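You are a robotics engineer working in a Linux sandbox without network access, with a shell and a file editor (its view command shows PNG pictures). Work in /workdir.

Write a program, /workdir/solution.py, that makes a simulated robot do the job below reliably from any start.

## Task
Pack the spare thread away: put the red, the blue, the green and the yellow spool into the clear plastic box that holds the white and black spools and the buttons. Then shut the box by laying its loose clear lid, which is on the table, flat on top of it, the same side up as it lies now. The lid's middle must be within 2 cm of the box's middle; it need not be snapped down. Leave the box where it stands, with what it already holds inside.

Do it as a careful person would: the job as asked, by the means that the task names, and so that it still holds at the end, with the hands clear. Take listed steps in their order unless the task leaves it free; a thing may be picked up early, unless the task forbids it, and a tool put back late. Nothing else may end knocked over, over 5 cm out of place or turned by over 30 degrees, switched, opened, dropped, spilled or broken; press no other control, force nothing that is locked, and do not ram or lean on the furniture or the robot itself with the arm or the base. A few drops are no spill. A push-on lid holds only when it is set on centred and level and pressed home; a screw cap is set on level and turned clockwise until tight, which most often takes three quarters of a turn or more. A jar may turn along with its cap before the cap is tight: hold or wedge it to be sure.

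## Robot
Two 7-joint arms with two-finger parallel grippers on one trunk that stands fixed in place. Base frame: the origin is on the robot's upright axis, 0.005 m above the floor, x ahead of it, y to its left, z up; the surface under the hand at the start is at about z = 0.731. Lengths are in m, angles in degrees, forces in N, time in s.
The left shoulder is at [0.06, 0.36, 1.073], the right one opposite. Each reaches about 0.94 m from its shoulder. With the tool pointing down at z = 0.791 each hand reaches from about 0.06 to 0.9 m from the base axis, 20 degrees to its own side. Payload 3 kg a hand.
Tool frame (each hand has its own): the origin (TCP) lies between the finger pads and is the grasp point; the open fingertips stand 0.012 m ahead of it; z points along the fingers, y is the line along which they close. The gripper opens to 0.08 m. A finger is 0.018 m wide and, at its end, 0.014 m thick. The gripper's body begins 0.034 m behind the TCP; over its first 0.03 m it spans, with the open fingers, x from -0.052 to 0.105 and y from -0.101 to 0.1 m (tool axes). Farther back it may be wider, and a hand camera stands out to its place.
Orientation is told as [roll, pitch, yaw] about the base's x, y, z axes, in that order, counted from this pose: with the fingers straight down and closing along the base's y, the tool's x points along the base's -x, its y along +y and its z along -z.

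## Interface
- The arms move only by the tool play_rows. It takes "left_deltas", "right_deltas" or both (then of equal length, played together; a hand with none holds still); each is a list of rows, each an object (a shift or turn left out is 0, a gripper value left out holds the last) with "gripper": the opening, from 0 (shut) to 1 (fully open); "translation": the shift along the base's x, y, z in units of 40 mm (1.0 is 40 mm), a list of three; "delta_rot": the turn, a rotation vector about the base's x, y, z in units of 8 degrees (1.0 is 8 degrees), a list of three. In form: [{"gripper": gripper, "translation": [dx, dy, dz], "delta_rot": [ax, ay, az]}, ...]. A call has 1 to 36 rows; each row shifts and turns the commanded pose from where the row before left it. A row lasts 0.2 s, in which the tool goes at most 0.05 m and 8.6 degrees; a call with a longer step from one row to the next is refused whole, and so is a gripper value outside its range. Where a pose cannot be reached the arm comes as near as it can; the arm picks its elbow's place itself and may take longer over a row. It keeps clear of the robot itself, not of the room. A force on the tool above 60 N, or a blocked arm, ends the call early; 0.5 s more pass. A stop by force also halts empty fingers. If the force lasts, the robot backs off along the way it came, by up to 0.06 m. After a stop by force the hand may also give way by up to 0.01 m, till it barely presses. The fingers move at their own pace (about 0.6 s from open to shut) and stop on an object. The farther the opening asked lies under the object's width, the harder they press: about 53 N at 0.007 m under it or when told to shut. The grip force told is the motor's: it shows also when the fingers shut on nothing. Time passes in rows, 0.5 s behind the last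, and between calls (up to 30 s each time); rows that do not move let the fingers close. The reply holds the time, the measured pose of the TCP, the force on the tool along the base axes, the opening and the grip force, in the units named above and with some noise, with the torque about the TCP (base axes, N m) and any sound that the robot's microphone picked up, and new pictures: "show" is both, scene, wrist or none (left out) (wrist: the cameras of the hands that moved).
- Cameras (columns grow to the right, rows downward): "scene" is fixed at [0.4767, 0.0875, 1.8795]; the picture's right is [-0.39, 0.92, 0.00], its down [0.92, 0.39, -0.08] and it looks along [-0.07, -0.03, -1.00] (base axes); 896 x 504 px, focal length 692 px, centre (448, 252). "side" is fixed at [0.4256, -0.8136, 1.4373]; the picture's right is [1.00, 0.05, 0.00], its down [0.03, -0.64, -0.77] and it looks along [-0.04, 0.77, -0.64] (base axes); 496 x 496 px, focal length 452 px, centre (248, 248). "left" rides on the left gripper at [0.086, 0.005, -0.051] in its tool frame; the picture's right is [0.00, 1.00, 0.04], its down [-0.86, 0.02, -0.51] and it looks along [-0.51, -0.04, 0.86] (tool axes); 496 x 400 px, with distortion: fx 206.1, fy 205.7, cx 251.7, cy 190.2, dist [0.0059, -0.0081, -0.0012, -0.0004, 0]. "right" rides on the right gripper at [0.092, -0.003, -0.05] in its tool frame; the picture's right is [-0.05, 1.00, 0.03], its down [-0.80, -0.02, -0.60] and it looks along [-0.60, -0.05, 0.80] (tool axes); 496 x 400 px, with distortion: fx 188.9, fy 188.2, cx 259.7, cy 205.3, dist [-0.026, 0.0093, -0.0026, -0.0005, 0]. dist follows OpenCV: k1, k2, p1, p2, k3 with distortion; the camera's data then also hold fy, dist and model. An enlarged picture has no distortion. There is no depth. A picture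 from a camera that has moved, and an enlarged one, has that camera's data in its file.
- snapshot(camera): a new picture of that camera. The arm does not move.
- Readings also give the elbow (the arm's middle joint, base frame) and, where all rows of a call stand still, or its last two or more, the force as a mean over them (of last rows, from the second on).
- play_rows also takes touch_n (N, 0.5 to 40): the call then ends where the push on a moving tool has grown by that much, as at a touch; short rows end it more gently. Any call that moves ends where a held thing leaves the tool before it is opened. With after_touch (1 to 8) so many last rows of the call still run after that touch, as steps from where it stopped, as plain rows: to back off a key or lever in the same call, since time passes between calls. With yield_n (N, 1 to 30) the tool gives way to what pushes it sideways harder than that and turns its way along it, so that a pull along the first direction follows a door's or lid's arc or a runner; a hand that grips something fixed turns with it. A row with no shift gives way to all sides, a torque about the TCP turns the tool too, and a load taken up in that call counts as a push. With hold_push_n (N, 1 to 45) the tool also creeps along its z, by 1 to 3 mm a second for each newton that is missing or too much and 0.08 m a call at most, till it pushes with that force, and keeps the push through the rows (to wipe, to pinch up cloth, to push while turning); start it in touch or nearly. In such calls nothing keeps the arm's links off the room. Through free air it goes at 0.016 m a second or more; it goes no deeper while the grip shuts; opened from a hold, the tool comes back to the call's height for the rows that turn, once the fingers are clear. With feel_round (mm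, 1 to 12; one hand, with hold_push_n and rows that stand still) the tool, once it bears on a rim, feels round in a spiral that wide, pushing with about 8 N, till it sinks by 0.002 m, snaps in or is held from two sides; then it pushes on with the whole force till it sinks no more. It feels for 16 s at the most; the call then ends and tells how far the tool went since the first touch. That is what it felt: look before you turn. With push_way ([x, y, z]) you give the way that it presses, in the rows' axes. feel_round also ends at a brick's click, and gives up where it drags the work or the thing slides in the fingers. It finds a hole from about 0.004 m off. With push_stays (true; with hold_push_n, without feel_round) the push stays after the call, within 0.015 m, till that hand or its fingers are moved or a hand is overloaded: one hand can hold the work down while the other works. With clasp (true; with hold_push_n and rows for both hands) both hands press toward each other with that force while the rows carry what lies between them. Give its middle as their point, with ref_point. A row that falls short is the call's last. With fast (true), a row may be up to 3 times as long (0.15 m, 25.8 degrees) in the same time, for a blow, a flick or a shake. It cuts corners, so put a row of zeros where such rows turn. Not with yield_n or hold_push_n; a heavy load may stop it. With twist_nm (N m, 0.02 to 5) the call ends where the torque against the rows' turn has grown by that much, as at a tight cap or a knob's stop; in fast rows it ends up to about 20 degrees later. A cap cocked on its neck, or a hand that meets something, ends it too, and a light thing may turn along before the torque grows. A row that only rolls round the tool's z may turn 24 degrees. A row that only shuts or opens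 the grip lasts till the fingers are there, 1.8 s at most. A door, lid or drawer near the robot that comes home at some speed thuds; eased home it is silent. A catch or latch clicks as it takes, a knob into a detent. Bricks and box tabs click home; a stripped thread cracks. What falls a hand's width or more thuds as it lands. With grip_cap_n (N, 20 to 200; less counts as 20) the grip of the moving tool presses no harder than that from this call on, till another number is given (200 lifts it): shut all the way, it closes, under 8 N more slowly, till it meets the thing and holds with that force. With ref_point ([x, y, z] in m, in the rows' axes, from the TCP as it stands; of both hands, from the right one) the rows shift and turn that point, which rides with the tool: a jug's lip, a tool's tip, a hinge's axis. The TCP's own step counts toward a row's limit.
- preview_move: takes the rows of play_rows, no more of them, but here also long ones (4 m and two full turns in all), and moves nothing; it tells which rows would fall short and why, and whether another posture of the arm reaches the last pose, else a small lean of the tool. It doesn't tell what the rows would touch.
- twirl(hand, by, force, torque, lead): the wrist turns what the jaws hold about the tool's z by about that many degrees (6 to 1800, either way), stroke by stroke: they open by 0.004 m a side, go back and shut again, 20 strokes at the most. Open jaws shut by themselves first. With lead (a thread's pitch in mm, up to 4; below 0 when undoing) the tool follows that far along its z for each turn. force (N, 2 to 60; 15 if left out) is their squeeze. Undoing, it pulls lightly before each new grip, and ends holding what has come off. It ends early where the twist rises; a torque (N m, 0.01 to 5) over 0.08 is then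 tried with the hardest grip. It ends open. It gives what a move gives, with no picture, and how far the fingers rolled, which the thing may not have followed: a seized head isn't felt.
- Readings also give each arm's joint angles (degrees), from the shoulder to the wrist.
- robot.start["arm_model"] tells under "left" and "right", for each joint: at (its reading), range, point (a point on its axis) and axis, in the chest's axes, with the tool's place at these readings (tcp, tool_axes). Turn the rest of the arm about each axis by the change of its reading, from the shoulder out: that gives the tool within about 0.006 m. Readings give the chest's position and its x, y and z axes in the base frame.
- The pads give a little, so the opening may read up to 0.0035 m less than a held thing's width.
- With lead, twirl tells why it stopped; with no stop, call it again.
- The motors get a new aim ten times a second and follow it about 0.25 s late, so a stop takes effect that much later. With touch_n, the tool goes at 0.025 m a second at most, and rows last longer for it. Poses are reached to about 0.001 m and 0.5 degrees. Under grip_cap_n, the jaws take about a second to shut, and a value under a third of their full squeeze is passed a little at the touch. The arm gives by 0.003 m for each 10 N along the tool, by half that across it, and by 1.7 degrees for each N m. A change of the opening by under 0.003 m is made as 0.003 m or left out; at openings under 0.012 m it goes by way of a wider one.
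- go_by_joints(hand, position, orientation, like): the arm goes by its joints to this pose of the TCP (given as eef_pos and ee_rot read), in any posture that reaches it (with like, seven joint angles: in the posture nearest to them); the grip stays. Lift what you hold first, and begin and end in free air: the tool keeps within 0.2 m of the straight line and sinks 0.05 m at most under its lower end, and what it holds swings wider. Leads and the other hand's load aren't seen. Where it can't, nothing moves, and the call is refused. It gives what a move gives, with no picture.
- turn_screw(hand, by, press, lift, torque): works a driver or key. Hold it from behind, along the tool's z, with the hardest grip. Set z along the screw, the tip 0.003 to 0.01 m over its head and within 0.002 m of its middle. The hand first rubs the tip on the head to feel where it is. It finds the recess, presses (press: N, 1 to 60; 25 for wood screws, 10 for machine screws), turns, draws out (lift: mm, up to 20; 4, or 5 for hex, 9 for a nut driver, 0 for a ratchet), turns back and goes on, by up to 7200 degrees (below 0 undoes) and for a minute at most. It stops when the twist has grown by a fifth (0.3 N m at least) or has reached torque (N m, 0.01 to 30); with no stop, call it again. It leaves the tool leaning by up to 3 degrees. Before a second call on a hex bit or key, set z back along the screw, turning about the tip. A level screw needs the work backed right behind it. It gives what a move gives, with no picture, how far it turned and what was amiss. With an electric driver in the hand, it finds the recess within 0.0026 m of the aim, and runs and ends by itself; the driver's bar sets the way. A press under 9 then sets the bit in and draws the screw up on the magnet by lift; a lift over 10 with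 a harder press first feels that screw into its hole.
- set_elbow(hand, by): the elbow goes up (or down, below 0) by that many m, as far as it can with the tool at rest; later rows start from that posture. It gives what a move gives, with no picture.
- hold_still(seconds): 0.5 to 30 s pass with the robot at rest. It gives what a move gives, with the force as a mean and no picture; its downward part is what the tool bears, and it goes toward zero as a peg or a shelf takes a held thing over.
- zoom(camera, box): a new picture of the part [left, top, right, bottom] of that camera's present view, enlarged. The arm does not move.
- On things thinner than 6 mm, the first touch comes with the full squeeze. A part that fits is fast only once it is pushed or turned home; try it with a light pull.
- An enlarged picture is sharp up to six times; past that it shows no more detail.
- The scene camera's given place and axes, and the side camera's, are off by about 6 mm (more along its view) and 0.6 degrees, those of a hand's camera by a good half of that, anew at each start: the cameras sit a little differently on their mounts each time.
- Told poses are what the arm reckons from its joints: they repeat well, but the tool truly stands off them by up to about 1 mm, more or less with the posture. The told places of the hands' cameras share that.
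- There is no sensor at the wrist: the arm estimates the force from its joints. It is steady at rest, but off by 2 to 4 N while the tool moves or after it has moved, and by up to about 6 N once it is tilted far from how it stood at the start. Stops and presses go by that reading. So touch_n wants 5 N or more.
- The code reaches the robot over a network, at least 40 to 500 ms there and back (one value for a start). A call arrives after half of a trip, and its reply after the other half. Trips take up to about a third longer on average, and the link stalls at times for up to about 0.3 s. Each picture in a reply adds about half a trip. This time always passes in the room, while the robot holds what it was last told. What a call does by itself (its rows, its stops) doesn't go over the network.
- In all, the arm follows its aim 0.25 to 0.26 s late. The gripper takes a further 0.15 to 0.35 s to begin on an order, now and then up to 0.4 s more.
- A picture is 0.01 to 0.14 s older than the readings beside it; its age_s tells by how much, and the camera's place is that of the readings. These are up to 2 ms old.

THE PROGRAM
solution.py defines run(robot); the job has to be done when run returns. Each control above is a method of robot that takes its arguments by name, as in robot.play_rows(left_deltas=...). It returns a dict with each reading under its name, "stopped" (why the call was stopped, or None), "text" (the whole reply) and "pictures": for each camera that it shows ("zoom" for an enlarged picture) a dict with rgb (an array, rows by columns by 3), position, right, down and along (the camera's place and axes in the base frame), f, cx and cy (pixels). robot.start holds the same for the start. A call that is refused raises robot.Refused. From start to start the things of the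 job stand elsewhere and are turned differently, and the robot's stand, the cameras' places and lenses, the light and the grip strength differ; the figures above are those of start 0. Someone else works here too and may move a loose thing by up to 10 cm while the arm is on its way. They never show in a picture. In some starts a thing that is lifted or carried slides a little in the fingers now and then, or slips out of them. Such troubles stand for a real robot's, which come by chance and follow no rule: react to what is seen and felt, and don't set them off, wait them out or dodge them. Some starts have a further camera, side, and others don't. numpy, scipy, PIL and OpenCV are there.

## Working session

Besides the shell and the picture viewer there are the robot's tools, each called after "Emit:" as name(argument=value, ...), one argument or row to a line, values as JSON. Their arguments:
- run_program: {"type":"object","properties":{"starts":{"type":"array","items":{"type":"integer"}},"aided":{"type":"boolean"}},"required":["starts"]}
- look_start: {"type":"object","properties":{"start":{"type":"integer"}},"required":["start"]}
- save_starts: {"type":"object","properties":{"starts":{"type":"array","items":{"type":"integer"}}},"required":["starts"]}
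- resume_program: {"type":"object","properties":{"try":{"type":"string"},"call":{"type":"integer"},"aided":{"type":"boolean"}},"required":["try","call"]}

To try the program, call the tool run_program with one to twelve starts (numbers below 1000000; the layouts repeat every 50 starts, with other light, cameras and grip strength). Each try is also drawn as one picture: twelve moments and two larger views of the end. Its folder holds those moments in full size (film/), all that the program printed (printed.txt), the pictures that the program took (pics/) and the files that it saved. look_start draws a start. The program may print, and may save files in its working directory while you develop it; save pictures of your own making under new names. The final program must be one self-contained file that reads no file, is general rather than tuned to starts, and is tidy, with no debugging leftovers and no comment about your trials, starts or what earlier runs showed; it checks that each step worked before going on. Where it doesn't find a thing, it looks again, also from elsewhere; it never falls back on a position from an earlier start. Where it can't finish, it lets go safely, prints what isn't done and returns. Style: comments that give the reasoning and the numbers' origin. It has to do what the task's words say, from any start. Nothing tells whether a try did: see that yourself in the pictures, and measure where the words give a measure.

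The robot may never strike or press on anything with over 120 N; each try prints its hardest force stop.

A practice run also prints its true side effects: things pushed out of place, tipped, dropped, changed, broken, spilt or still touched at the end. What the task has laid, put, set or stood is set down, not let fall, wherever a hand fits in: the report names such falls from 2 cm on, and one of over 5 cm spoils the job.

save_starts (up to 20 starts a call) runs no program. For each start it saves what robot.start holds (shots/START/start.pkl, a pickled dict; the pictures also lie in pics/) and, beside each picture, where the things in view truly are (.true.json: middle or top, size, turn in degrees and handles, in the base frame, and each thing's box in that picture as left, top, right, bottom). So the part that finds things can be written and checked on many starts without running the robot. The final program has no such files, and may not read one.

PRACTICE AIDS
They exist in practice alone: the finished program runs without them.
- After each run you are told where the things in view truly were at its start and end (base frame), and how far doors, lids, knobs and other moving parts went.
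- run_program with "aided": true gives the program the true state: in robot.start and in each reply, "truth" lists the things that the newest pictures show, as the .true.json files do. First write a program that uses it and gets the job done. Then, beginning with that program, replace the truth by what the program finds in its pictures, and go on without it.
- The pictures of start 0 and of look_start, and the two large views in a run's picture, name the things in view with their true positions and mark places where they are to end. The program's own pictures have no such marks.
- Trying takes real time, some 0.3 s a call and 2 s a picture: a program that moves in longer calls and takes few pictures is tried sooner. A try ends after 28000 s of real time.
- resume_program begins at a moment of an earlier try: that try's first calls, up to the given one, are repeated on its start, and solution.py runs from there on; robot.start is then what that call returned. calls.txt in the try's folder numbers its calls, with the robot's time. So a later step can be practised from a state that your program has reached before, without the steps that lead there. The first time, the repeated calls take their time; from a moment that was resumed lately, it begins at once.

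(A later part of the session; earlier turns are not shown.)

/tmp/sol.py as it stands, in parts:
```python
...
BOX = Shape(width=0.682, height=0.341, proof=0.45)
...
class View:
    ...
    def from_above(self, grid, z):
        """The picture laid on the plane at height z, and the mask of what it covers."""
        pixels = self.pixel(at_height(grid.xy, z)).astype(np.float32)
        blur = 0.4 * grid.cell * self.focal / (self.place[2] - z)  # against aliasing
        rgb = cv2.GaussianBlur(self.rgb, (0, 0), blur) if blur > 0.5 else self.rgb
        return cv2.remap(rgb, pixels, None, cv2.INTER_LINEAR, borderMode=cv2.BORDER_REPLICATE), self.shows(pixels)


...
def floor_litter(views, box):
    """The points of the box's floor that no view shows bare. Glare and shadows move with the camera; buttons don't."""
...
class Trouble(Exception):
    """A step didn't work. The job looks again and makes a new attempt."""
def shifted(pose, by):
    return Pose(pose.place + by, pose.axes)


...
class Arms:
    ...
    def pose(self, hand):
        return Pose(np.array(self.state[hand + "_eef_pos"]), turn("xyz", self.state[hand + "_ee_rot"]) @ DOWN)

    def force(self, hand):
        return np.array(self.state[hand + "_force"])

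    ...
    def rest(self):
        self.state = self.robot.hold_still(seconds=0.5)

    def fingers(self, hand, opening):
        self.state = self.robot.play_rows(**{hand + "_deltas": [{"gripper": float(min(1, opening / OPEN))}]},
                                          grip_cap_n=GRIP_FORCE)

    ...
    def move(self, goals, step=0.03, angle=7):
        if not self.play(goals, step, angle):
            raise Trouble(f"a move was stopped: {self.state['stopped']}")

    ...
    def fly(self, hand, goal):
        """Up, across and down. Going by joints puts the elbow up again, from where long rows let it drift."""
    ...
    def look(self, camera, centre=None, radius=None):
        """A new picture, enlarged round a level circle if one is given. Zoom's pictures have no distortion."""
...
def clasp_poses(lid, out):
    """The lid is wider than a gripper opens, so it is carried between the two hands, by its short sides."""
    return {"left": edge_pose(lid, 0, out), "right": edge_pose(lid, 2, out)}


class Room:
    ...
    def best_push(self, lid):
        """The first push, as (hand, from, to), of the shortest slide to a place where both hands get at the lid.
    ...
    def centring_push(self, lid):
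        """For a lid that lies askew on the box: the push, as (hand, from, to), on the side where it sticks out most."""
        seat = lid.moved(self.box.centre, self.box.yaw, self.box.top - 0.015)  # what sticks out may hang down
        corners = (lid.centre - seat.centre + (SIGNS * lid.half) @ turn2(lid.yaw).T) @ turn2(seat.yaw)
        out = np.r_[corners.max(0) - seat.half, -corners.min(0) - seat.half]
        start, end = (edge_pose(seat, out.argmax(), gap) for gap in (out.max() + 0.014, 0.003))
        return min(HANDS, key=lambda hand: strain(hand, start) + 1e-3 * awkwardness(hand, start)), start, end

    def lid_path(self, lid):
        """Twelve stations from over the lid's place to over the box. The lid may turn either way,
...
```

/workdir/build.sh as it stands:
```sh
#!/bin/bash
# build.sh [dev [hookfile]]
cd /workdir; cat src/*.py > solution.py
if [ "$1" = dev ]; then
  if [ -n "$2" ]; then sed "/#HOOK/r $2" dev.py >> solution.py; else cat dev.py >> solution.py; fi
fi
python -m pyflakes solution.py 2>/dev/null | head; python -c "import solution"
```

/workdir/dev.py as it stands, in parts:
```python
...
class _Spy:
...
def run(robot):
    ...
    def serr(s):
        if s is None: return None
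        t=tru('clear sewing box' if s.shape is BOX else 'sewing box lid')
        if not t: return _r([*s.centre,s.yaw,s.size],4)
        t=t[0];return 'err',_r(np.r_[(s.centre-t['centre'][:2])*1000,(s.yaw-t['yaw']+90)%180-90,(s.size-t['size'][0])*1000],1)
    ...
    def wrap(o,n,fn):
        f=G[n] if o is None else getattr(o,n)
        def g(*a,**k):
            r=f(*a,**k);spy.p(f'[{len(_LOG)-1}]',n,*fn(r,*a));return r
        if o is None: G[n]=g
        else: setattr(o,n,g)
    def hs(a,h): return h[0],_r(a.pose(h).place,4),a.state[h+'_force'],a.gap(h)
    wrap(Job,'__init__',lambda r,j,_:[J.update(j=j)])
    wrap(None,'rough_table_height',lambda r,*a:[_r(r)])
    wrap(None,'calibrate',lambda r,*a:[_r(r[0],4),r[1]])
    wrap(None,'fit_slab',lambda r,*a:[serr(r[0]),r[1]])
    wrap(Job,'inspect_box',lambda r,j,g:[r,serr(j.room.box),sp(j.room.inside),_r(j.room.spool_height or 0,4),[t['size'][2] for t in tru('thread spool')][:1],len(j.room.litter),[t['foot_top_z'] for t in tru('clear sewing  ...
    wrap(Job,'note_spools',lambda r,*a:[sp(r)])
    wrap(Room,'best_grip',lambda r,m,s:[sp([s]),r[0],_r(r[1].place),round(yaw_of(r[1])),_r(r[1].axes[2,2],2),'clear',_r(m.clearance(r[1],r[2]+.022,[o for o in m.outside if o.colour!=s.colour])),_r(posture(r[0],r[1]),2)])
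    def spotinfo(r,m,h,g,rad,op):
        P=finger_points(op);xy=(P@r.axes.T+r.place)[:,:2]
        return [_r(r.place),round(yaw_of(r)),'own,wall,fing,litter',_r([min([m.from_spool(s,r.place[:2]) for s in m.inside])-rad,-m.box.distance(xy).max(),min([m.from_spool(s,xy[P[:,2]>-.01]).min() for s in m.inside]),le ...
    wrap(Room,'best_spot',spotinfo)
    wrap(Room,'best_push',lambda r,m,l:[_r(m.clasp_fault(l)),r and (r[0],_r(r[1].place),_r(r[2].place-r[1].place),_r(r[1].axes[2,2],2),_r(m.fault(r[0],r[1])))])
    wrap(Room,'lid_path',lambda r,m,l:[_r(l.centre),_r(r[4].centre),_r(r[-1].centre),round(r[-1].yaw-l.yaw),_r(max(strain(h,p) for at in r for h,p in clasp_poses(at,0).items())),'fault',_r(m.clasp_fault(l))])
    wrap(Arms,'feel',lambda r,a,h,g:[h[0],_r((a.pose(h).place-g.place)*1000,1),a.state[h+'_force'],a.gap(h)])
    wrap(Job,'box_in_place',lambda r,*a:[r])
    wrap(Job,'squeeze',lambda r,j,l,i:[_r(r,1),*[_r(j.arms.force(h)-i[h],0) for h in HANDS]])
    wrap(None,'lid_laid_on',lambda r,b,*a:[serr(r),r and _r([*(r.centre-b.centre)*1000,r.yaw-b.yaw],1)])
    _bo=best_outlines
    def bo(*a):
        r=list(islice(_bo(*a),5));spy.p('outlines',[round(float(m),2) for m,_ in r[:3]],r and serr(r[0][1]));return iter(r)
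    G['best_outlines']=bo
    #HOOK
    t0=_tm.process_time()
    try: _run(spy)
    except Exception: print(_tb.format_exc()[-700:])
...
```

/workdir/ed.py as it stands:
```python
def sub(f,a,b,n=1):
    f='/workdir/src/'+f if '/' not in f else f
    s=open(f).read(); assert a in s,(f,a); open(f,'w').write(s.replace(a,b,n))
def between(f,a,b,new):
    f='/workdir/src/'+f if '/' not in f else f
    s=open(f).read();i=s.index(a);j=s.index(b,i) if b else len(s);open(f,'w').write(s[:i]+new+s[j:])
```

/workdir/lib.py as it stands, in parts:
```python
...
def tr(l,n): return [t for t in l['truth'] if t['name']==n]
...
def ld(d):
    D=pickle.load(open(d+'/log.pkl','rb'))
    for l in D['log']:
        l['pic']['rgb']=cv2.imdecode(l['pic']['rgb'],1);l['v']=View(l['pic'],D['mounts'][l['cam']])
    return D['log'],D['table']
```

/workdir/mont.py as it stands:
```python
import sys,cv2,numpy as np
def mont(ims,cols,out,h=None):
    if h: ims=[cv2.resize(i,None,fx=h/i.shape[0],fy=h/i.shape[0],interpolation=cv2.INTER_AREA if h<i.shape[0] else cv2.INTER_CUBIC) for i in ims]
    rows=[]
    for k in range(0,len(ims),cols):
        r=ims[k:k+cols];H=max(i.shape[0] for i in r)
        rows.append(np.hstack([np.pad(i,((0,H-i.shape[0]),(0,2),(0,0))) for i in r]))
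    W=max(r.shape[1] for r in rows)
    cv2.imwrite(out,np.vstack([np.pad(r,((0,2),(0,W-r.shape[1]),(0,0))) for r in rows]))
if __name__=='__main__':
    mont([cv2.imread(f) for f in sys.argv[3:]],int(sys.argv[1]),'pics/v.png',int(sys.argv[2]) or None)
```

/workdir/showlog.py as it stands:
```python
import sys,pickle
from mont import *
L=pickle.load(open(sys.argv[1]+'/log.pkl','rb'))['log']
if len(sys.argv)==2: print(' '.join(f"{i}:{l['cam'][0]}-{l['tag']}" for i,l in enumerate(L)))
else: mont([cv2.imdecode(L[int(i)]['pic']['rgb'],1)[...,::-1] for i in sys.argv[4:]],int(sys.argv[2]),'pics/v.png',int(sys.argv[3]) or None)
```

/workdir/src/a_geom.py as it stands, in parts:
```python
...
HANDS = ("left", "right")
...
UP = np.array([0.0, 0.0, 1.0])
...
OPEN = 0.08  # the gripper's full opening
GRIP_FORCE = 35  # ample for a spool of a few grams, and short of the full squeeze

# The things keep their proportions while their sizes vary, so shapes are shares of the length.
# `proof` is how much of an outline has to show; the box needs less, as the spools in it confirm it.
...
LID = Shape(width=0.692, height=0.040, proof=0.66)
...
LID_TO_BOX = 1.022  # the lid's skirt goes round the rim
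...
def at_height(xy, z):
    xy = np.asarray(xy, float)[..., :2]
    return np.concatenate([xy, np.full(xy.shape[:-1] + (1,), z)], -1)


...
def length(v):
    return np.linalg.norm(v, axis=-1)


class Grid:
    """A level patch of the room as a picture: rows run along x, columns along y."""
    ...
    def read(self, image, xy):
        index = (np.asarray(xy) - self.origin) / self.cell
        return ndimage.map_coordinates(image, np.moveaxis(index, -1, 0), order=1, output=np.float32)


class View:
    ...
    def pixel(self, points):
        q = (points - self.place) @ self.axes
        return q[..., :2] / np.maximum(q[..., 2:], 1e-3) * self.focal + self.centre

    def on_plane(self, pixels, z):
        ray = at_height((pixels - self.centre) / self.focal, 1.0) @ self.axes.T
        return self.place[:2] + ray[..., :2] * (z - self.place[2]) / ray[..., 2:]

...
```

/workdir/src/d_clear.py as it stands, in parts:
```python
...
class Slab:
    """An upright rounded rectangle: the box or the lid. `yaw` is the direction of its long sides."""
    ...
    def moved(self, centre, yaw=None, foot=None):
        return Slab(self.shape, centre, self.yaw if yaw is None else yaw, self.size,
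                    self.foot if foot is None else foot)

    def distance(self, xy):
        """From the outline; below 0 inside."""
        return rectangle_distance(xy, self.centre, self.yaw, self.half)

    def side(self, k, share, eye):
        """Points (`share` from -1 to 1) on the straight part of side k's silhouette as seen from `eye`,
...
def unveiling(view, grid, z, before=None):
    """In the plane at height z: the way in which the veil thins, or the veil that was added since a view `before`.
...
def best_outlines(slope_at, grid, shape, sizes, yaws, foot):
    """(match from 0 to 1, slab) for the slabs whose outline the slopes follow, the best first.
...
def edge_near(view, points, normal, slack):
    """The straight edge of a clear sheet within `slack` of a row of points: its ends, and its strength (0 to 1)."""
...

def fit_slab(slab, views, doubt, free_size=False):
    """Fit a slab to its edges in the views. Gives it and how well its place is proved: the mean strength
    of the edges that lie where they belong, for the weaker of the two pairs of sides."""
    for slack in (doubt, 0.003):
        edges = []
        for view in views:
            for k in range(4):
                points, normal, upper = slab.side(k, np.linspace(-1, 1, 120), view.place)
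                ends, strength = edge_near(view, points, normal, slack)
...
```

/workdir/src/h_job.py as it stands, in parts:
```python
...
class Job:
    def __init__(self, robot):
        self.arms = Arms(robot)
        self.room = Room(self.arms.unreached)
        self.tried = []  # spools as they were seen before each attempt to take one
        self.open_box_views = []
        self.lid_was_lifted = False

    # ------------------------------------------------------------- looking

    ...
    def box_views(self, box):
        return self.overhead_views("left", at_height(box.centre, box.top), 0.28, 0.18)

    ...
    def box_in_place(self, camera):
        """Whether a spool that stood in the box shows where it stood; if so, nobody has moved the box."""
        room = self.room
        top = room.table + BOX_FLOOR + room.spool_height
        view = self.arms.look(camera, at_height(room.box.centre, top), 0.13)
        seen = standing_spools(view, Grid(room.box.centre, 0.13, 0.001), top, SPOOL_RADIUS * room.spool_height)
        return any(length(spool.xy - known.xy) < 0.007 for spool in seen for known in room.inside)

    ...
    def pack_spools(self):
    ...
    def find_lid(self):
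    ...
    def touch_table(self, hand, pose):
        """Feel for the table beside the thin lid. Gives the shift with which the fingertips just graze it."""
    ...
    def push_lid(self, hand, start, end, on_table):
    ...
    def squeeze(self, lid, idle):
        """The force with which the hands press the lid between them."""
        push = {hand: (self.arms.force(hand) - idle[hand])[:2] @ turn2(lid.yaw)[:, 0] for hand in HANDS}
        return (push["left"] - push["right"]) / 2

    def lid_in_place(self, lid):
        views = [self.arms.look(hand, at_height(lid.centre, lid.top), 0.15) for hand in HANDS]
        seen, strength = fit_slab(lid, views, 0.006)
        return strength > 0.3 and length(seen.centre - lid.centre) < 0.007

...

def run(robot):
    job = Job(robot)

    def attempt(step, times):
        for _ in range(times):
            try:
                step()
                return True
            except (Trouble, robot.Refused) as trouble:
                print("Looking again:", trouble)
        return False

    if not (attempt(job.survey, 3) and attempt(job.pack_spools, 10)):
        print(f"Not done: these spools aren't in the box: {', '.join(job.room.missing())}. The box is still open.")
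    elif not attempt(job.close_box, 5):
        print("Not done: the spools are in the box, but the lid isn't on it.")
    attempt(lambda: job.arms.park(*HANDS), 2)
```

View /workdir/pics/v.png

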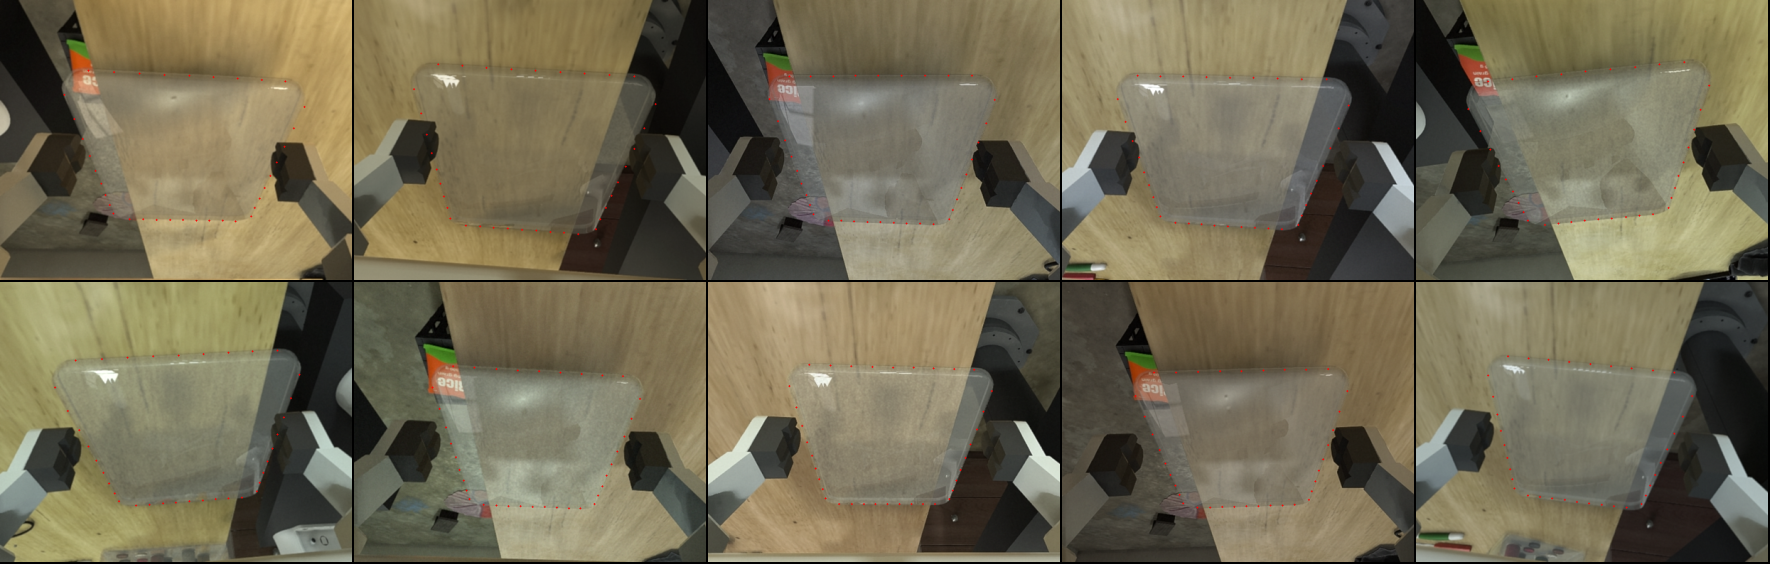

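```bash
cd /workdir; python - <<'E'
from ed import *
d='d_clear.py'
between(d,'def fit_slab',None,'''def fit_slab(slab, views):
    """Fit a slab that is known to about 3 mm to its edges in the views."""
    edges = []
    for view, k in product(views, range(4)):
        points, normal, upper = slab.side(k, np.linspace(-1, 1, 120), view.place)
        ends, strength = edge_near(view, points, normal, 0.0035)
        if strength > 0.2:
            # The box's foot is rounded, so its silhouette there is only a hint.
            edges.append((view, k, view.pixel(ends), strength * (1 if upper or slab.shape is LID else 0.2)))

    def varied(mm):
        return Slab(slab.shape, slab.centre + mm[:2] / 1000, slab.yaw + mm[2] / 2, slab.size + mm[3] / 1000, slab.foot)

    def misses(mm):
        result = [0.01 * mm]  # what no edge tells stays as it was
        for view, k, pixels, weight in edges:
            (point,), normal, _ = varied(mm).side(k, np.zeros(1), view.place)
            result.append(1000 * weight * (view.on_plane(pixels, point[2]) - point[:2]) @ normal[:2])
        return np.concatenate(result)

    return varied(least_squares(misses, np.zeros(4), loss="soft_l1", f_scale=0.4).x)


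def clear_thing_near(guess, views, sizes):
    """The box or the lid, measured in close views from above that were aimed at a guess, or None."""
    grid = Grid(guess.centre, 0.16, 0.0015)

    def slope_at(z):
        return np.mean([unveiling(view, grid, z) for view in views], 0)

    found = best_outlines(slope_at, grid, guess.shape, sizes, guess.yaw + np.arange(-9, 10, 1.5), guess.foot)
    match, slab = next(found, (0, None))
    return fit_slab(fit_slab(slab, views), views) if match > guess.shape.proof else None


def lid_around(guess, views, before=(None, None)):
    """The lid within about 0.1 m of a guess, turned any way, or None. Given the same views from `before`
    it came there, only what has changed counts, so that the box's rim can't be taken for it."""
    grid = Grid(guess.centre, 0.2, 0.002)

    def slope_at(top):  # seen aslant, the outline is partly that of the skirt's lower edge
        return np.mean([unveiling(view, grid, top - 0.003, earlier) for view, earlier in zip(views, before)], 0)

    found = best_outlines(slope_at, grid, LID, [guess.size], guess.yaw + np.arange(-90, 90, 2), guess.foot)
    match, lid = next(found, (0, None))
    return lid if match > 0.55 else None
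''')
sub(d,'''    def distance(self, xy):''','''    def is_at(self, other, within):
        """Whether the middles are that close, and the turn between the two moves no end farther either."""
        return max(length(self.centre - other.centre), abs(np.radians(self.yaw - other.yaw)) * self.half[0]) < within

    def distance(self, xy):''')
h='h_job.py'
sub(h,'''        self.lid_was_lifted = False
''','''        self.lid_was_lifted = False
        self.doubted_box = None  # the box as it was known when it didn't show under the carried lid
''')
between(h,'    def lid_in_place','def run(robot)','''    def reach_round(self, lid):
        """Set both hands down beside the lid, looking twice on the way, as it may have been moved.
        Gives each hand's shift to the table's true level."""
        arms, beside = self.arms, clasp_poses(lid, 0.014)
        for hand in reversed(HANDS):
            arms.fingers(hand, OPEN)
            arms.fly(hand, shifted(beside[hand], 0.19 * UP))
        for above in (0.14, 0.055):
            arms.move({hand: shifted(pose, above * UP) for hand, pose in beside.items()}, step=0.02)
            seen = lid_around(lid, [arms.look(hand, at_height(lid.centre, lid.top), 0.17) for hand in HANDS])
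            if not (seen and seen.is_at(lid, 0.009)):
                raise Trouble("the lid isn't where it was seen")
        return {hand: self.touch_table(hand, pose) for hand, pose in beside.items()}

    def check_box_under_lid(self):
        """The arms hide much of the box now. If the same doubt has proved wrong before, that was the reason."""
        box = self.room.box
        if not any(self.box_in_place(camera) for camera in self.arms.mounts):
            doubted, self.doubted_box = self.doubted_box, box
            if doubted is None or length(doubted.centre - box.centre) > 0.005:
                raise Trouble("the box doesn't show under the lid")

    def lay_lid(self, lid):
        arms, room = self.arms, self.room
        level = self.reach_round(lid)
        arms.rest()
        idle = {hand: arms.force(hand) for hand in HANDS}

        def hold(at, out, step):
            arms.move({hand: shifted(pose, level[hand]) for hand, pose in clasp_poses(at, out).items()}, step, 2)

        # The arms give by 1.5 mm for each 10 N, and the wrists by about as much again.
        for out in np.arange(-0.004, -0.0095, -0.001):
            hold(lid, out, 0.002)
            if self.squeeze(lid, idle) > CLASP_FORCE:
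                break
        else:
            hold(lid, 0.014, 0.004)
            raise Trouble("the lid isn't between the hands")
        self.lid_was_lifted = True
        passed = [lid]
        try:
            for at in room.lid_path(lid):
                hold(at, out, 0.007)
                passed.append(at)
                if self.squeeze(at, idle) < 0.4 * CLASP_FORCE:
                    raise Trouble("the lid slipped")
            self.check_box_under_lid()
        except Trouble:
            if self.squeeze(at, idle) > 4:  # more than the estimate's error, so still held: back the way it came
                for at in reversed(passed):
                    hold(at, out, 0.005)
                hold(lid, 0.016, 0.002)
            raise
        # The two arms don't give alike under the squeeze, so go by where they are.
        astray = np.mean([arms.pose(hand).place - arms.aim[hand].place for hand in HANDS], 0)
        # The hands part when the skirt has gone 2 mm over the rim, or rests on it.
        for above, gap in ((0.008, out), (-0.002, out), (-0.002, 0.016)):
            hold(at.moved(at.centre - astray[:2], foot=room.box.top + above), gap, 0.002)

    def close_box(self):
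        """Look, take the next step that the lid needs, and look again."""
        room = self.room
        for _ in range(9):
            if self.lid_was_lifted:
                seat = Slab(LID, room.box.centre, room.box.yaw, LID_TO_BOX * room.box.size, room.box.top - 0.002)
                lid = lid_around(seat, self.box_views(room.box), self.open_box_views)
                if lid and lid.is_at(seat, 0.013):  # leaves room for the measuring error within the task's 2 cm
                    return
                if lid:
                    self.push_lid(*room.centring_push(lid), on_table=False)
                    continue
                self.pack_spools()  # the lid didn't get there, so make sure of the box and what it holds
                self.lid_was_lifted = False
            lid = self.find_lid()
            push = room.best_push(lid)
            if push:
                self.push_lid(*push, on_table=True)
            else:
                self.lay_lid(lid)
        raise Trouble("the lid doesn't go where it should")


''')
sub('a_geom.py','short of the full squeeze\n','short of the full squeeze\nCLASP_FORCE = 20  # on the lid\'s edges: well over the 4 N by which the force estimate may be off\n')
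sub('/workdir/dev.py',"wrap(None,'lid_laid_on'","wrap(None,'lid_around'")
sub('/workdir/dev.py',"    wrap(None,'fit_slab',lambda r,*a:[serr(r[0]),r[1]])\n","    wrap(Job,'find_lid',lambda r,*a:[serr(r)])\n")
E
./build.sh dev
cat > sm.py <<'E'
import sys,re,glob
for d in sorted(sum([glob.glob(f'/workdir/runs/{a}*') for a in sys.argv[1:]],[])):
    T=open(d+'/log.txt').read().split('\n')
    g=lambda k:[l.split(k,1)[1].strip() for l in T if k in l]
    sq=[float(x.split()[0]) for x in g('] squeeze')]
    cal=g('calibrate')[-1];ag=eval(cal.split(' ',1)[1])
    ib=[max(map(abs,eval(re.search(r'\[.*?\]',x).group())[:2])) for x in g('inspect_box') if x.startswith('True') and 'err' in x]
    sp=[eval(x.split('litter')[1]) for x in g('best_spot')]
    print(d[14:],'cal',sum(ag[:8]),sum(ag[8:]),'box',max(ib,default=-1),''.join(x[0] for x in g('inspect_box')),'inplace',''.join(x[0] for x in g('box_in_place')),
      'grip',min([float(x.split('clear ')[1].split()[0]) for x in g('best_grip')],default=9),'spot',[min(c) for c in zip(*sp)],'sq',sq and (min(sq[2:],default=0),max(sq)),'push',sum('None' not in x for x in g('best_push')),'lid',[x.split(') ')[-1] for x in g('lid_around')],*[x[:90] for x in g('TEXT')][:3])
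E
```

```text
(no output)
```

Emit:
run_program(
  starts=[56,73,71,7,8,9,10,11],
  aided=true,
)

```text
start 56: the program ran to its end; ended at 432 s after 256 calls; force stops 0; side effects: none; picture: runs/014_start56/film.png
truly, at the start (base frame, m): thread spool middle [0.445, 0.387, 0.814], turned 133.0 degrees; clear sewing box middle [0.408, -0.016, 0.827], turned -122.0 degrees; thread spool middle [0.39, 0.492, 0.814], turned -162.0 degrees; thread spool middle [0.374, 0.257, 0.814], turned 41.0 degrees; thread spool middle [0.528, 0.24, 0.814], turned -7.0 degrees; sewing box lid middle [0.34, -0.333, 0.793], turned -94.0 degrees; thread spool middle [0.426, -0.026, 0.818], turned -122.0 degrees; thread spool middle [0.4, 0.038, 0.818], turned -122.0 degrees; coat button middle [0.397, -0.063, 0.794], turned -122.0 degrees; coat button middle [0.358, -0.039, 0.794], turned -122.0 degrees; coat button middle [0.379, -0.092, 0.794], turned -122.0 degrees; cross-head screwdriver middle [0.643, 0.072, 0.794], turned -8.0 degrees; coat button middle [0.34, -0.067, 0.794], turned -122.0 degrees; scrap tray middle [0.648, 0.399, 0.804], turned -119.0 degrees; scrap circuit board middle [0.649, 0.4, 0.794], turned -119.0 degrees; scrap circuit board middle [0.621, 0.349, 0.794], turned -119.0 degrees
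truly, at the end (base frame, m): thread spool middle [0.42, -0.086, 0.818], turned 130.0 degrees; clear sewing box middle [0.408, -0.017, 0.827], turned -122.0 degrees; thread spool middle [0.438, 0.009, 0.818], turned 138.0 degrees; thread spool middle [0.448, 0.046, 0.818], turned -17.0 degrees; thread spool middle [0.379, -0.013, 0.818], turned -6.0 degrees; sewing box lid middle [0.408, -0.017, 0.867], turned -122.0 degrees
truly, parts that move: kitchen scale tare button slides from 0 (shut) to 2 (open) mm: -0 at the start, -0 to -0 on the way, -0 at the end; multimeter dial turns from 0 (shut) to 100 (open) degrees: 0 at the start, 0 to 0 on the way, 0 at the end; soldering station switch turns from 0 (shut) to 16 (open) degrees: -0 at the start, -0 to -0 on the way, -0 at the end

start 73: the program ran to its end; ended at 417 s after 223 calls; force stops 0; side effects: none; picture: runs/014_start73/film.png
truly, at the start (base frame, m): thread spool middle [0.544, 0.335, 0.806], turned 133.0 degrees; clear sewing box middle [0.468, 0.217, 0.82], turned -10.0 degrees; thread spool middle [0.38, 0.368, 0.806], turned -127.0 degrees; thread spool middle [0.554, 0.443, 0.806], turned -137.0 degrees; thread spool middle [0.431, 0.423, 0.806], turned 11.0 degrees; sewing box lid middle [0.357, -0.37, 0.786], turned -94.0 degrees; thread spool middle [0.422, 0.188, 0.81], turned -10.0 degrees; coat button middle [0.509, 0.178, 0.787], turned -10.0 degrees; coat button middle [0.542, 0.173, 0.787], turned -10.0 degrees; thread spool middle [0.472, 0.237, 0.81], turned -10.0 degrees; coat button middle [0.517, 0.224, 0.787], turned -10.0 degrees; coat button middle [0.55, 0.219, 0.787], turned -10.0 degrees; star screwdriver middle [0.702, 0.068, 0.787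], turned -3.0 degrees; flat screwdriver middle [0.704, 0.097, 0.787], turned 0.0 degrees; cross-head screwdriver middle [0.715, 0.041, 0.787], turned 8.0 degrees; cleaning brush middle [0.698, -0.02, 0.79], turned 11.0 degrees
truly, at the end (base frame, m): thread spool middle [0.428, 0.27, 0.81], turned 94.0 degrees; clear sewing box middle [0.469, 0.216, 0.82], turned -10.0 degrees; thread spool middle [0.414, 0.238, 0.81], turned -127.0 degrees; thread spool middle [0.523, 0.255, 0.81], turned 153.0 degrees; thread spool middle [0.48, 0.196, 0.81], turned -20.0 degrees; sewing box lid middle [0.469, 0.216, 0.86], turned 170.0 degrees; pen middle [0.07, 0.959, 0.983], turned -2.0 degrees
truly, parts that move: multimeter dial turns from 0 (shut) to 100 (open) degrees: 0 at the start, 0 to 0 on the way, 0 at the end

start 71: the program ran to its end; ended at 489 s after 272 calls; force stops 0; side effects: none; picture: runs/014_start71/film.png
truly, at the start (base frame, m): thread spool middle [0.412, 0.357, 0.76], turned -101.0 degrees; clear sewing box middle [0.51, -0.098, 0.772], turned -85.0 degrees; thread spool middle [0.432, 0.144, 0.76], turned 29.0 degrees; thread spool middle [0.408, 0.241, 0.76], turned 119.0 degrees; thread spool middle [0.561, 0.39, 0.76], turned -114.0 degrees; sewing box lid middle [0.42, -0.393, 0.74], turned -92.0 degrees; lid middle [0.894, -0.129, 0.85], turned -89.0 degrees; thread spool middle [0.53, -0.096, 0.763], turned -85.0 degrees; small steel dish middle [0.752, -0.139, 0.749], turned -105.0 degrees; cleaning brush middle [0.708, -0.046, 0.743], turned 8.0 degrees; coat button middle [0.528, -0.14, 0.741], turned -85.0 degrees; coat button middle [0.531, -0.172, 0.741], turned -85.0 degrees; cross-head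 screwdriver middle [0.748, 0.002, 0.741], turned -2.0 degrees; thread spool middle [0.473, -0.062, 0.763], turned -85.0 degrees; star screwdriver middle [0.731, 0.029, 0.741], turned -1.0 degrees; black test lead plug middle [0.699, -0.33, 0.772], turned -92.0 degrees
truly, at the end (base frame, m): thread spool middle [0.557, -0.144, 0.763], turned -61.0 degrees; clear sewing box middle [0.51, -0.098, 0.772], turned -85.0 degrees; thread spool middle [0.519, -0.043, 0.763], turned -10.0 degrees; thread spool middle [0.5, -0.117, 0.763], turned 72.0 degrees; thread spool middle [0.509, -0.157, 0.763], turned 177.0 degrees; sewing box lid middle [0.51, -0.098, 0.809], turned -85.0 degrees
truly, parts that move: multimeter dial turns from 0 (shut) to 100 (open) degrees: 0 at the start, 0 to 0 on the way, 0 at the end; kitchen scale tare button slides from 0 (shut) to 2 (open) mm: -0 at the start, -0 to -0 on the way, -0 at the end

start 7: the program ran to its end; ended at 382 s after 224 calls; force stops 0; side effects: none; picture: runs/014_start7/film.png
truly, at the start (base frame, m): thread spool middle [0.474, 0.146, 0.85], turned 171.0 degrees; clear sewing box middle [0.454, -0.054, 0.864], turned 93.0 degrees; thread spool middle [0.415, 0.227, 0.85], turned 170.0 degrees; thread spool middle [0.462, 0.301, 0.85], turned 97.0 degrees; thread spool middle [0.353, 0.302, 0.85], turned 157.0 degrees; sewing box lid middle [0.345, -0.468, 0.829], turned -94.0 degrees; thread spool middle [0.494, -0.096, 0.854], turned 93.0 degrees; thread spool middle [0.433, -0.056, 0.854], turned 93.0 degrees; coat button middle [0.484, -0.004, 0.83], turned 93.0 degrees; coat button middle [0.436, -0.007, 0.83], turned 93.0 degrees; coat button middle [0.482, 0.031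, 0.83], turned 93.0 degrees; small steel dish middle [0.684, -0.191, 0.839], turned -69.0 degrees; coat button middle [0.434, 0.029, 0.83], turned 93.0 degrees; cleaning brush middle [0.725, -0.093, 0.833], turned 9.0 degrees; star screwdriver middle [0.701, -0.008, 0.83], turned -3.0 degrees; flat screwdriver middle [0.666, 0.027, 0.83], turned -8.0 degrees
truly, at the end (base frame, m): thread spool middle [0.47, -0.037, 0.854], turned 121.0 degrees; clear sewing box middle [0.455, -0.055, 0.864], turned 93.0 degrees; thread spool middle [0.449, -0.126, 0.854], turned 142.0 degrees; thread spool middle [0.404, -0.014, 0.854], turned 148.0 degrees; thread spool middle [0.409, -0.108, 0.854], turned 56.0 degrees; sewing box lid middle [0.455, -0.055, 0.905], turned -87.0 degrees; pen middle [0.053, 0.976, 1.034], turned -4.0 degrees
truly, parts that move: kitchen scale tare button slides from 0 (shut) to 2 (open) mm: -0 at the start, -0 to -0 on the way, -0 at the end; multimeter dial turns from 0 (shut) to 100 (open) degrees: 0 at the start, 0 to 0 on the way, 0 at the end

start 8: the program ran to its end; ended at 414 s after 241 calls; force stops 0; side effects: none; picture: runs/014_start8/film.png
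truly, at the start (base frame, m): thread spool middle [0.46, 0.266, 0.748], turned 23.0 degrees; clear sewing box middle [0.429, -0.068, 0.761], turned 7.0 degrees; thread spool middle [0.542, 0.268, 0.748], turned 18.0 degrees; thread spool middle [0.529, 0.325, 0.748], turned -12.0 degrees; thread spool middle [0.503, 0.217, 0.748], turned -22.0 degrees; sewing box lid middle [0.381, -0.358, 0.729], turned -89.0 degrees; lid middle [0.811, -0.08, 0.839], turned -118.0 degrees; black test lead plug middle [0.652, -0.279, 0.761], turned -89.0 degrees; red test lead plug middle [0.653, -0.31, 0.761], turned -89.0 degrees; multimeter dial middle [0.704, -0.293, 0.757], turned to 0.0 degrees (shut 0.0, open 100.0); black test lead middle [0.698, -0.194, 0.731]; multimeter middle [0.705, -0.293, 0.739], turned -89.0 degrees; black test probe middle [0.738, -0.229, 0.73], turned 1.0 degrees; isopropyl alcohol bottle middle [0.811, -0.08, 0.784], turned -118.0 degrees; small steel dish middle [0.674, -0.071, 0.739], turned -61.0 degrees; scrap circuit board middle [0.675, 0.284, 0.73], turned -91.0 degrees
truly, at the end (base frame, m): thread spool middle [0.376, -0.06, 0.752], turned 52.0 degrees; clear sewing box middle [0.43, -0.067, 0.761], turned 7.0 degrees; thread spool middle [0.473, -0.02, 0.752], turned -23.0 degrees; thread spool middle [0.488, -0.067, 0.752], turned 17.0 degrees; thread spool middle [0.447, -0.078, 0.752], turned -22.0 degrees; sewing box lid middle [0.43, -0.068, 0.798], turned 8.0 degrees
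truly, parts that move: multimeter dial turns from 0 (shut) to 100 (open) degrees: 0 at the start, 0 to 0 on the way, 0 at the end; kitchen scale tare button slides from 0 (shut) to 2 (open) mm: -0 at the start, -0 to -0 on the way, -0 at the end

start 9: the program ran to its end; ended at 389 s after 221 calls; force stops 0; side effects: none; picture: runs/014_start9/film.png
truly, at the start (base frame, m): thread spool middle [0.425, 0.485, 0.851], turned -105.0 degrees; clear sewing box middle [0.504, 0.101, 0.864], turned -112.0 degrees; thread spool middle [0.382, 0.303, 0.851], turned -161.0 degrees; thread spool middle [0.444, 0.359, 0.851], turned 32.0 degrees; thread spool middle [0.543, 0.416, 0.851], turned 29.0 degrees; sewing box lid middle [0.412, -0.391, 0.828], turned -91.0 degrees; thread spool middle [0.524, 0.093, 0.856], turned -112.0 degrees; coat button middle [0.488, 0.017, 0.829], turned -112.0 degrees; coat button middle [0.501, 0.05, 0.829], turned -112.0 degrees; coat button middle [0.443, 0.034, 0.829], turned -112.0 degrees; coat button middle [0.456, 0.068, 0.829], turned -112.0 degrees; thread spool middle [0.485, 0.155, 0.856], turned -112.0 degrees; cleaning brush middle [0.698, 0.001, 0.832], turned -4.0 degrees; scrap circuit board middle [0.66, 0.41, 0.829], turned -38.0 degrees; cross-head screwdriver middle [0.744, 0.046, 0.829], turned -6.0 degrees; star screwdriver middle [0.746, 0.086, 0.829], turned 0.0 degrees
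truly, at the end (base frame, m): thread spool middle [0.473, 0.1, 0.856], turned -134.0 degrees; clear sewing box middle [0.506, 0.1, 0.864], turned -112.0 degrees; thread spool middle [0.545, 0.169, 0.856], turned 150.0 degrees; thread spool middle [0.532, 0.131, 0.856], turned 1.0 degrees; thread spool middle [0.529, 0.031, 0.856], turned 38.0 degrees; sewing box lid middle [0.505, 0.1, 0.905], turned -112.0 degrees
truly, parts that move: multimeter dial turns from 0 (shut) to 100 (open) degrees: 0 at the start, 0 to 0 on the way, 0 at the end

start 10: the program ran to its end; ended at 433 s after 222 calls; force stops 0; side effects: none; picture: runs/014_start10/film.png
truly, at the start (base frame, m): thread spool middle [0.56, 0.409, 0.846], turned -16.0 degrees; clear sewing box middle [0.476, 0.04, 0.858], turned -121.0 degrees; thread spool middle [0.53, 0.281, 0.846], turned 136.0 degrees; thread spool middle [0.396, 0.25, 0.846], turned 34.0 degrees; thread spool middle [0.601, 0.37, 0.846], turned 109.0 degrees; sewing box lid middle [0.363, -0.437, 0.823], turned -96.0 degrees; thread spool middle [0.495, 0.029, 0.851], turned -121.0 degrees; coat button middle [0.406, -0.014, 0.824], turned -121.0 degrees; coat button middle [0.447, -0.039, 0.824], turned -121.0 degrees; coat button middle [0.424, 0.016, 0.824], turned -121.0 degrees; coat button middle [0.465, -0.009, 0.824], turned -121.0 degrees; thread spool middle [0.466, 0.096, 0.851], turned -121.0 degrees; star screwdriver middle [0.717, -0.001, 0.824], turned -5.0 degrees; cross-head screwdriver middle [0.724, -0.043, 0.824], turned -1.0 degrees; flat screwdriver middle [0.739, 0.03, 0.824], turned -2.0 degrees; cleaning brush middle [0.752, -0.088, 0.827], turned 0.0 degrees
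truly, at the end (base frame, m): thread spool middle [0.489, -0.033, 0.851], turned -17.0 degrees; clear sewing box middle [0.477, 0.04, 0.858], turned -121.0 degrees; thread spool middle [0.519, 0.086, 0.851], turned 47.0 degrees; thread spool middle [0.447, 0.042, 0.851], turned 63.0 degrees; thread spool middle [0.543, 0.054, 0.851], turned 130.0 degrees; sewing box lid middle [0.477, 0.039, 0.899], turned -121.0 degrees; pen middle [0.139, 1.001, 1.026], turned -6.0 degrees
truly, parts that move: kitchen scale tare button slides from 0 (shut) to 2 (open) mm: -0 at the start, -0 to -0 on the way, -0 at the end; multimeter dial turns from 0 (shut) to 100 (open) degrees: 0 at the start, 0 to 0 on the way, 0 at the end

start 11: the program ran to its end; ended at 421 s after 240 calls; force stops 0; side effects: none; picture: runs/014_start11/film.png
truly, at the start (base frame, m): thread spool middle [0.429, 0.205, 0.755], turned 6.0 degrees; clear sewing box middle [0.551, -0.036, 0.769], turned 6.0 degrees; thread spool middle [0.549, 0.23, 0.755], turned -63.0 degrees; thread spool middle [0.498, 0.265, 0.755], turned 134.0 degrees; thread spool middle [0.593, 0.379, 0.755], turned 56.0 degrees; sewing box lid middle [0.505, -0.36, 0.737], turned -86.0 degrees; scrap circuit board middle [0.698, 0.29, 0.737], turned -109.0 degrees; black test lead plug middle [0.777, -0.265, 0.769], turned -86.0 degrees; thread spool middle [0.516, -0.073, 0.759], turned 6.0 degrees; scrap tray middle [0.716, 0.341, 0.747], turned -109.0 degrees; scrap circuit board middle [0.716, 0.342, 0.737], turned -109.0 degrees; coat button middle [0.63, -0.057, 0.738], turned 6.0 degrees; coat button middle [0.598, -0.06, 0.738], turned 6.0 degrees; red test lead plug middle [0.779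, -0.296, 0.769], turned -86.0 degrees; thread spool middle [0.549, -0.016, 0.759], turned 6.0 degrees; coat button middle [0.626, -0.013, 0.738], turned 6.0 degrees
truly, at the end (base frame, m): thread spool middle [0.489, -0.031, 0.759], turned 66.0 degrees; clear sewing box middle [0.552, -0.034, 0.769], turned 6.0 degrees; thread spool middle [0.625, -0.031, 0.761], turned -3.0 degrees; thread spool middle [0.574, -0.044, 0.759], turned 155.0 degrees; thread spool middle [0.576, -0.079, 0.759], turned 17.0 degrees; sewing box lid middle [0.552, -0.035, 0.806], turned 6.0 degrees; repair ticket middle [-0.081, 0.886, 0.918], turned 4.0 degrees
truly, parts that move: multimeter dial turns from 0 (shut) to 100 (open) degrees: 0 at the start, 0 to 0 on the way, 0 at the end
```

```bash
cd /workdir; python sm.py 014
```

```text
014_start10 cal 593 975 box 0.5 TTTTT inplace TTTTFT grip 0.014 spot [0.012, 0.014, 0.009, 0.007] sq (16.0, 22.2) push 0 lid ['[0.0, -0.0, 0.0]', '[-2.0, -0.0, 0.0]', '[-2.0, 0.0, 0.0]']
014_start11 cal 549 381 box 0.7 TTTTT inplace TTTTFT grip 0.034 spot [0.009, 0.019, 0.012, 0.008] sq (18.0, 23.3) push 1 lid ['[0.0, 0.0, 0.0]', '[-2.0, 0.0, 0.0]', '[0.0, 2.0, 0.0]']
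014_start56 cal 645 448 box 0.6 TTTTT inplace TTTTT grip 0.033 spot [0.012, 0.014, 0.011, 0.008] sq (18.0, 22.4) push 2 lid ['[0.0, -0.0, 0.0]', '[0.0, -0.0, 0.0]', '[-2.0, 0.0, 0.0]']
014_start7 cal 461 719 box 0.9 TTTTT inplace TTTTT grip 0.019 spot [0.015, 0.016, 0.01, 0.006] sq (18.3, 23.3) push 0 lid ['[0.0, 0.0, 0.0]', '[2.0, 0.0, 0.0]', '[0.0, 0.0, 0.0]']
014_start71 cal 488 303 box 1.1 TTTTTT inplace TFTTT grip 0.034 spot [0.013, 0.012, 0.008, 0.003] sq (16.9, 21.3) push 2 lid ['[2.0, 0.0, 0.0]', '[0.0, 0.0, 0.0]', '[-2.0, 0.0, 0.0]']
014_start73 cal 385 659 box 0.6 TTTTT inplace TTTTFT grip 0.012 spot [0.01, 0.014, 0.01, 0.007] sq (13.6, 24.2) push 0 lid ['[2.0, 0.0, 0.0]', '[0.0, 0.0, 2.0]', '[0.0, 0.0, 0.0]']
014_start8 cal 666 759 box 1.3 TTTTT inplace TTTTFT grip 0.014 spot [0.015, 0.013, 0.01, 0.006] sq (11.7, 21.4) push 1 lid ['[0.0, -2.0, 0.0]', '[2.0, -0.0, 0.0]', '[0.0, 0.0, 0.0]']
014_start9 cal 461 807 box 1.1 TTTTT inplace TTTTT grip 0.015 spot [0.011, 0.016, 0.011, 0.007] sq (14.6, 21.8) push 0 lid ['[0.0, 0.0, 0.0]', '[0.0, 0.0, 0.0]', '[-2.0, -2.0, 0.0]']
```

```bash
cd /workdir; python showlog.py runs/014_start11 | cut -c300-900; cat > t9.py <<'E'
from lib import *
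ims=[]
for d in sys.argv[1:]:
    L,z=ld(d);t=tr(L[14],'clear sewing box')[0];B=Slab(BOX,t['centre'][:2],t['yaw'],t['size'][0],z);V=[L[15]['v'],L[16]['v']]
    g=Grid(B.centre,.125,.001);im=np.ascontiguousarray(V[0].from_above(g,z+.004)[0][...,::-1].astype(np.uint8))
    for p in floor_litter(V,B): i,j=np.round((p-g.origin)/.001).astype(int);im[i,j]=(0,255,0)
    ims.append(im)
mont(ims,7,'pics/v.png',250)
E
python t9.py runs/014* runs/013*; ls runs/014_start7/film
```

```text
box 23:l-inspect_box 24:l-reach_for 25:l-reach_for 26:l-box_in_place 27:l-inspect_box 28:l-inspect_box 29:l-reach_for 30:l-reach_for 31:l-box_in_place 32:l-inspect_box 33:l-inspect_box 34:l-reach_for 35:l-reach_for 36:l-box_in_place 37:l-inspect_box 38:l-inspect_box 39:s-find_lid 40:r-find_lid 41:r-find_lid 42:s-find_lid 43:r-find_lid 44:r-find_lid 45:l-reach_round 46:r-reach_round 47:l-reach_round 48:r-reach_round 49:s-box_in_place 50:l-box_in_place 51:l-close_box 52:l-close_box
00_0s.png
01_21s.png
02_46s.png
03_72s.png
04_95s.png
05_119s.png
06_155s.png
07_186s.png
08_222s.png
09_260s.png
10_327s.png
11_382s.png
```

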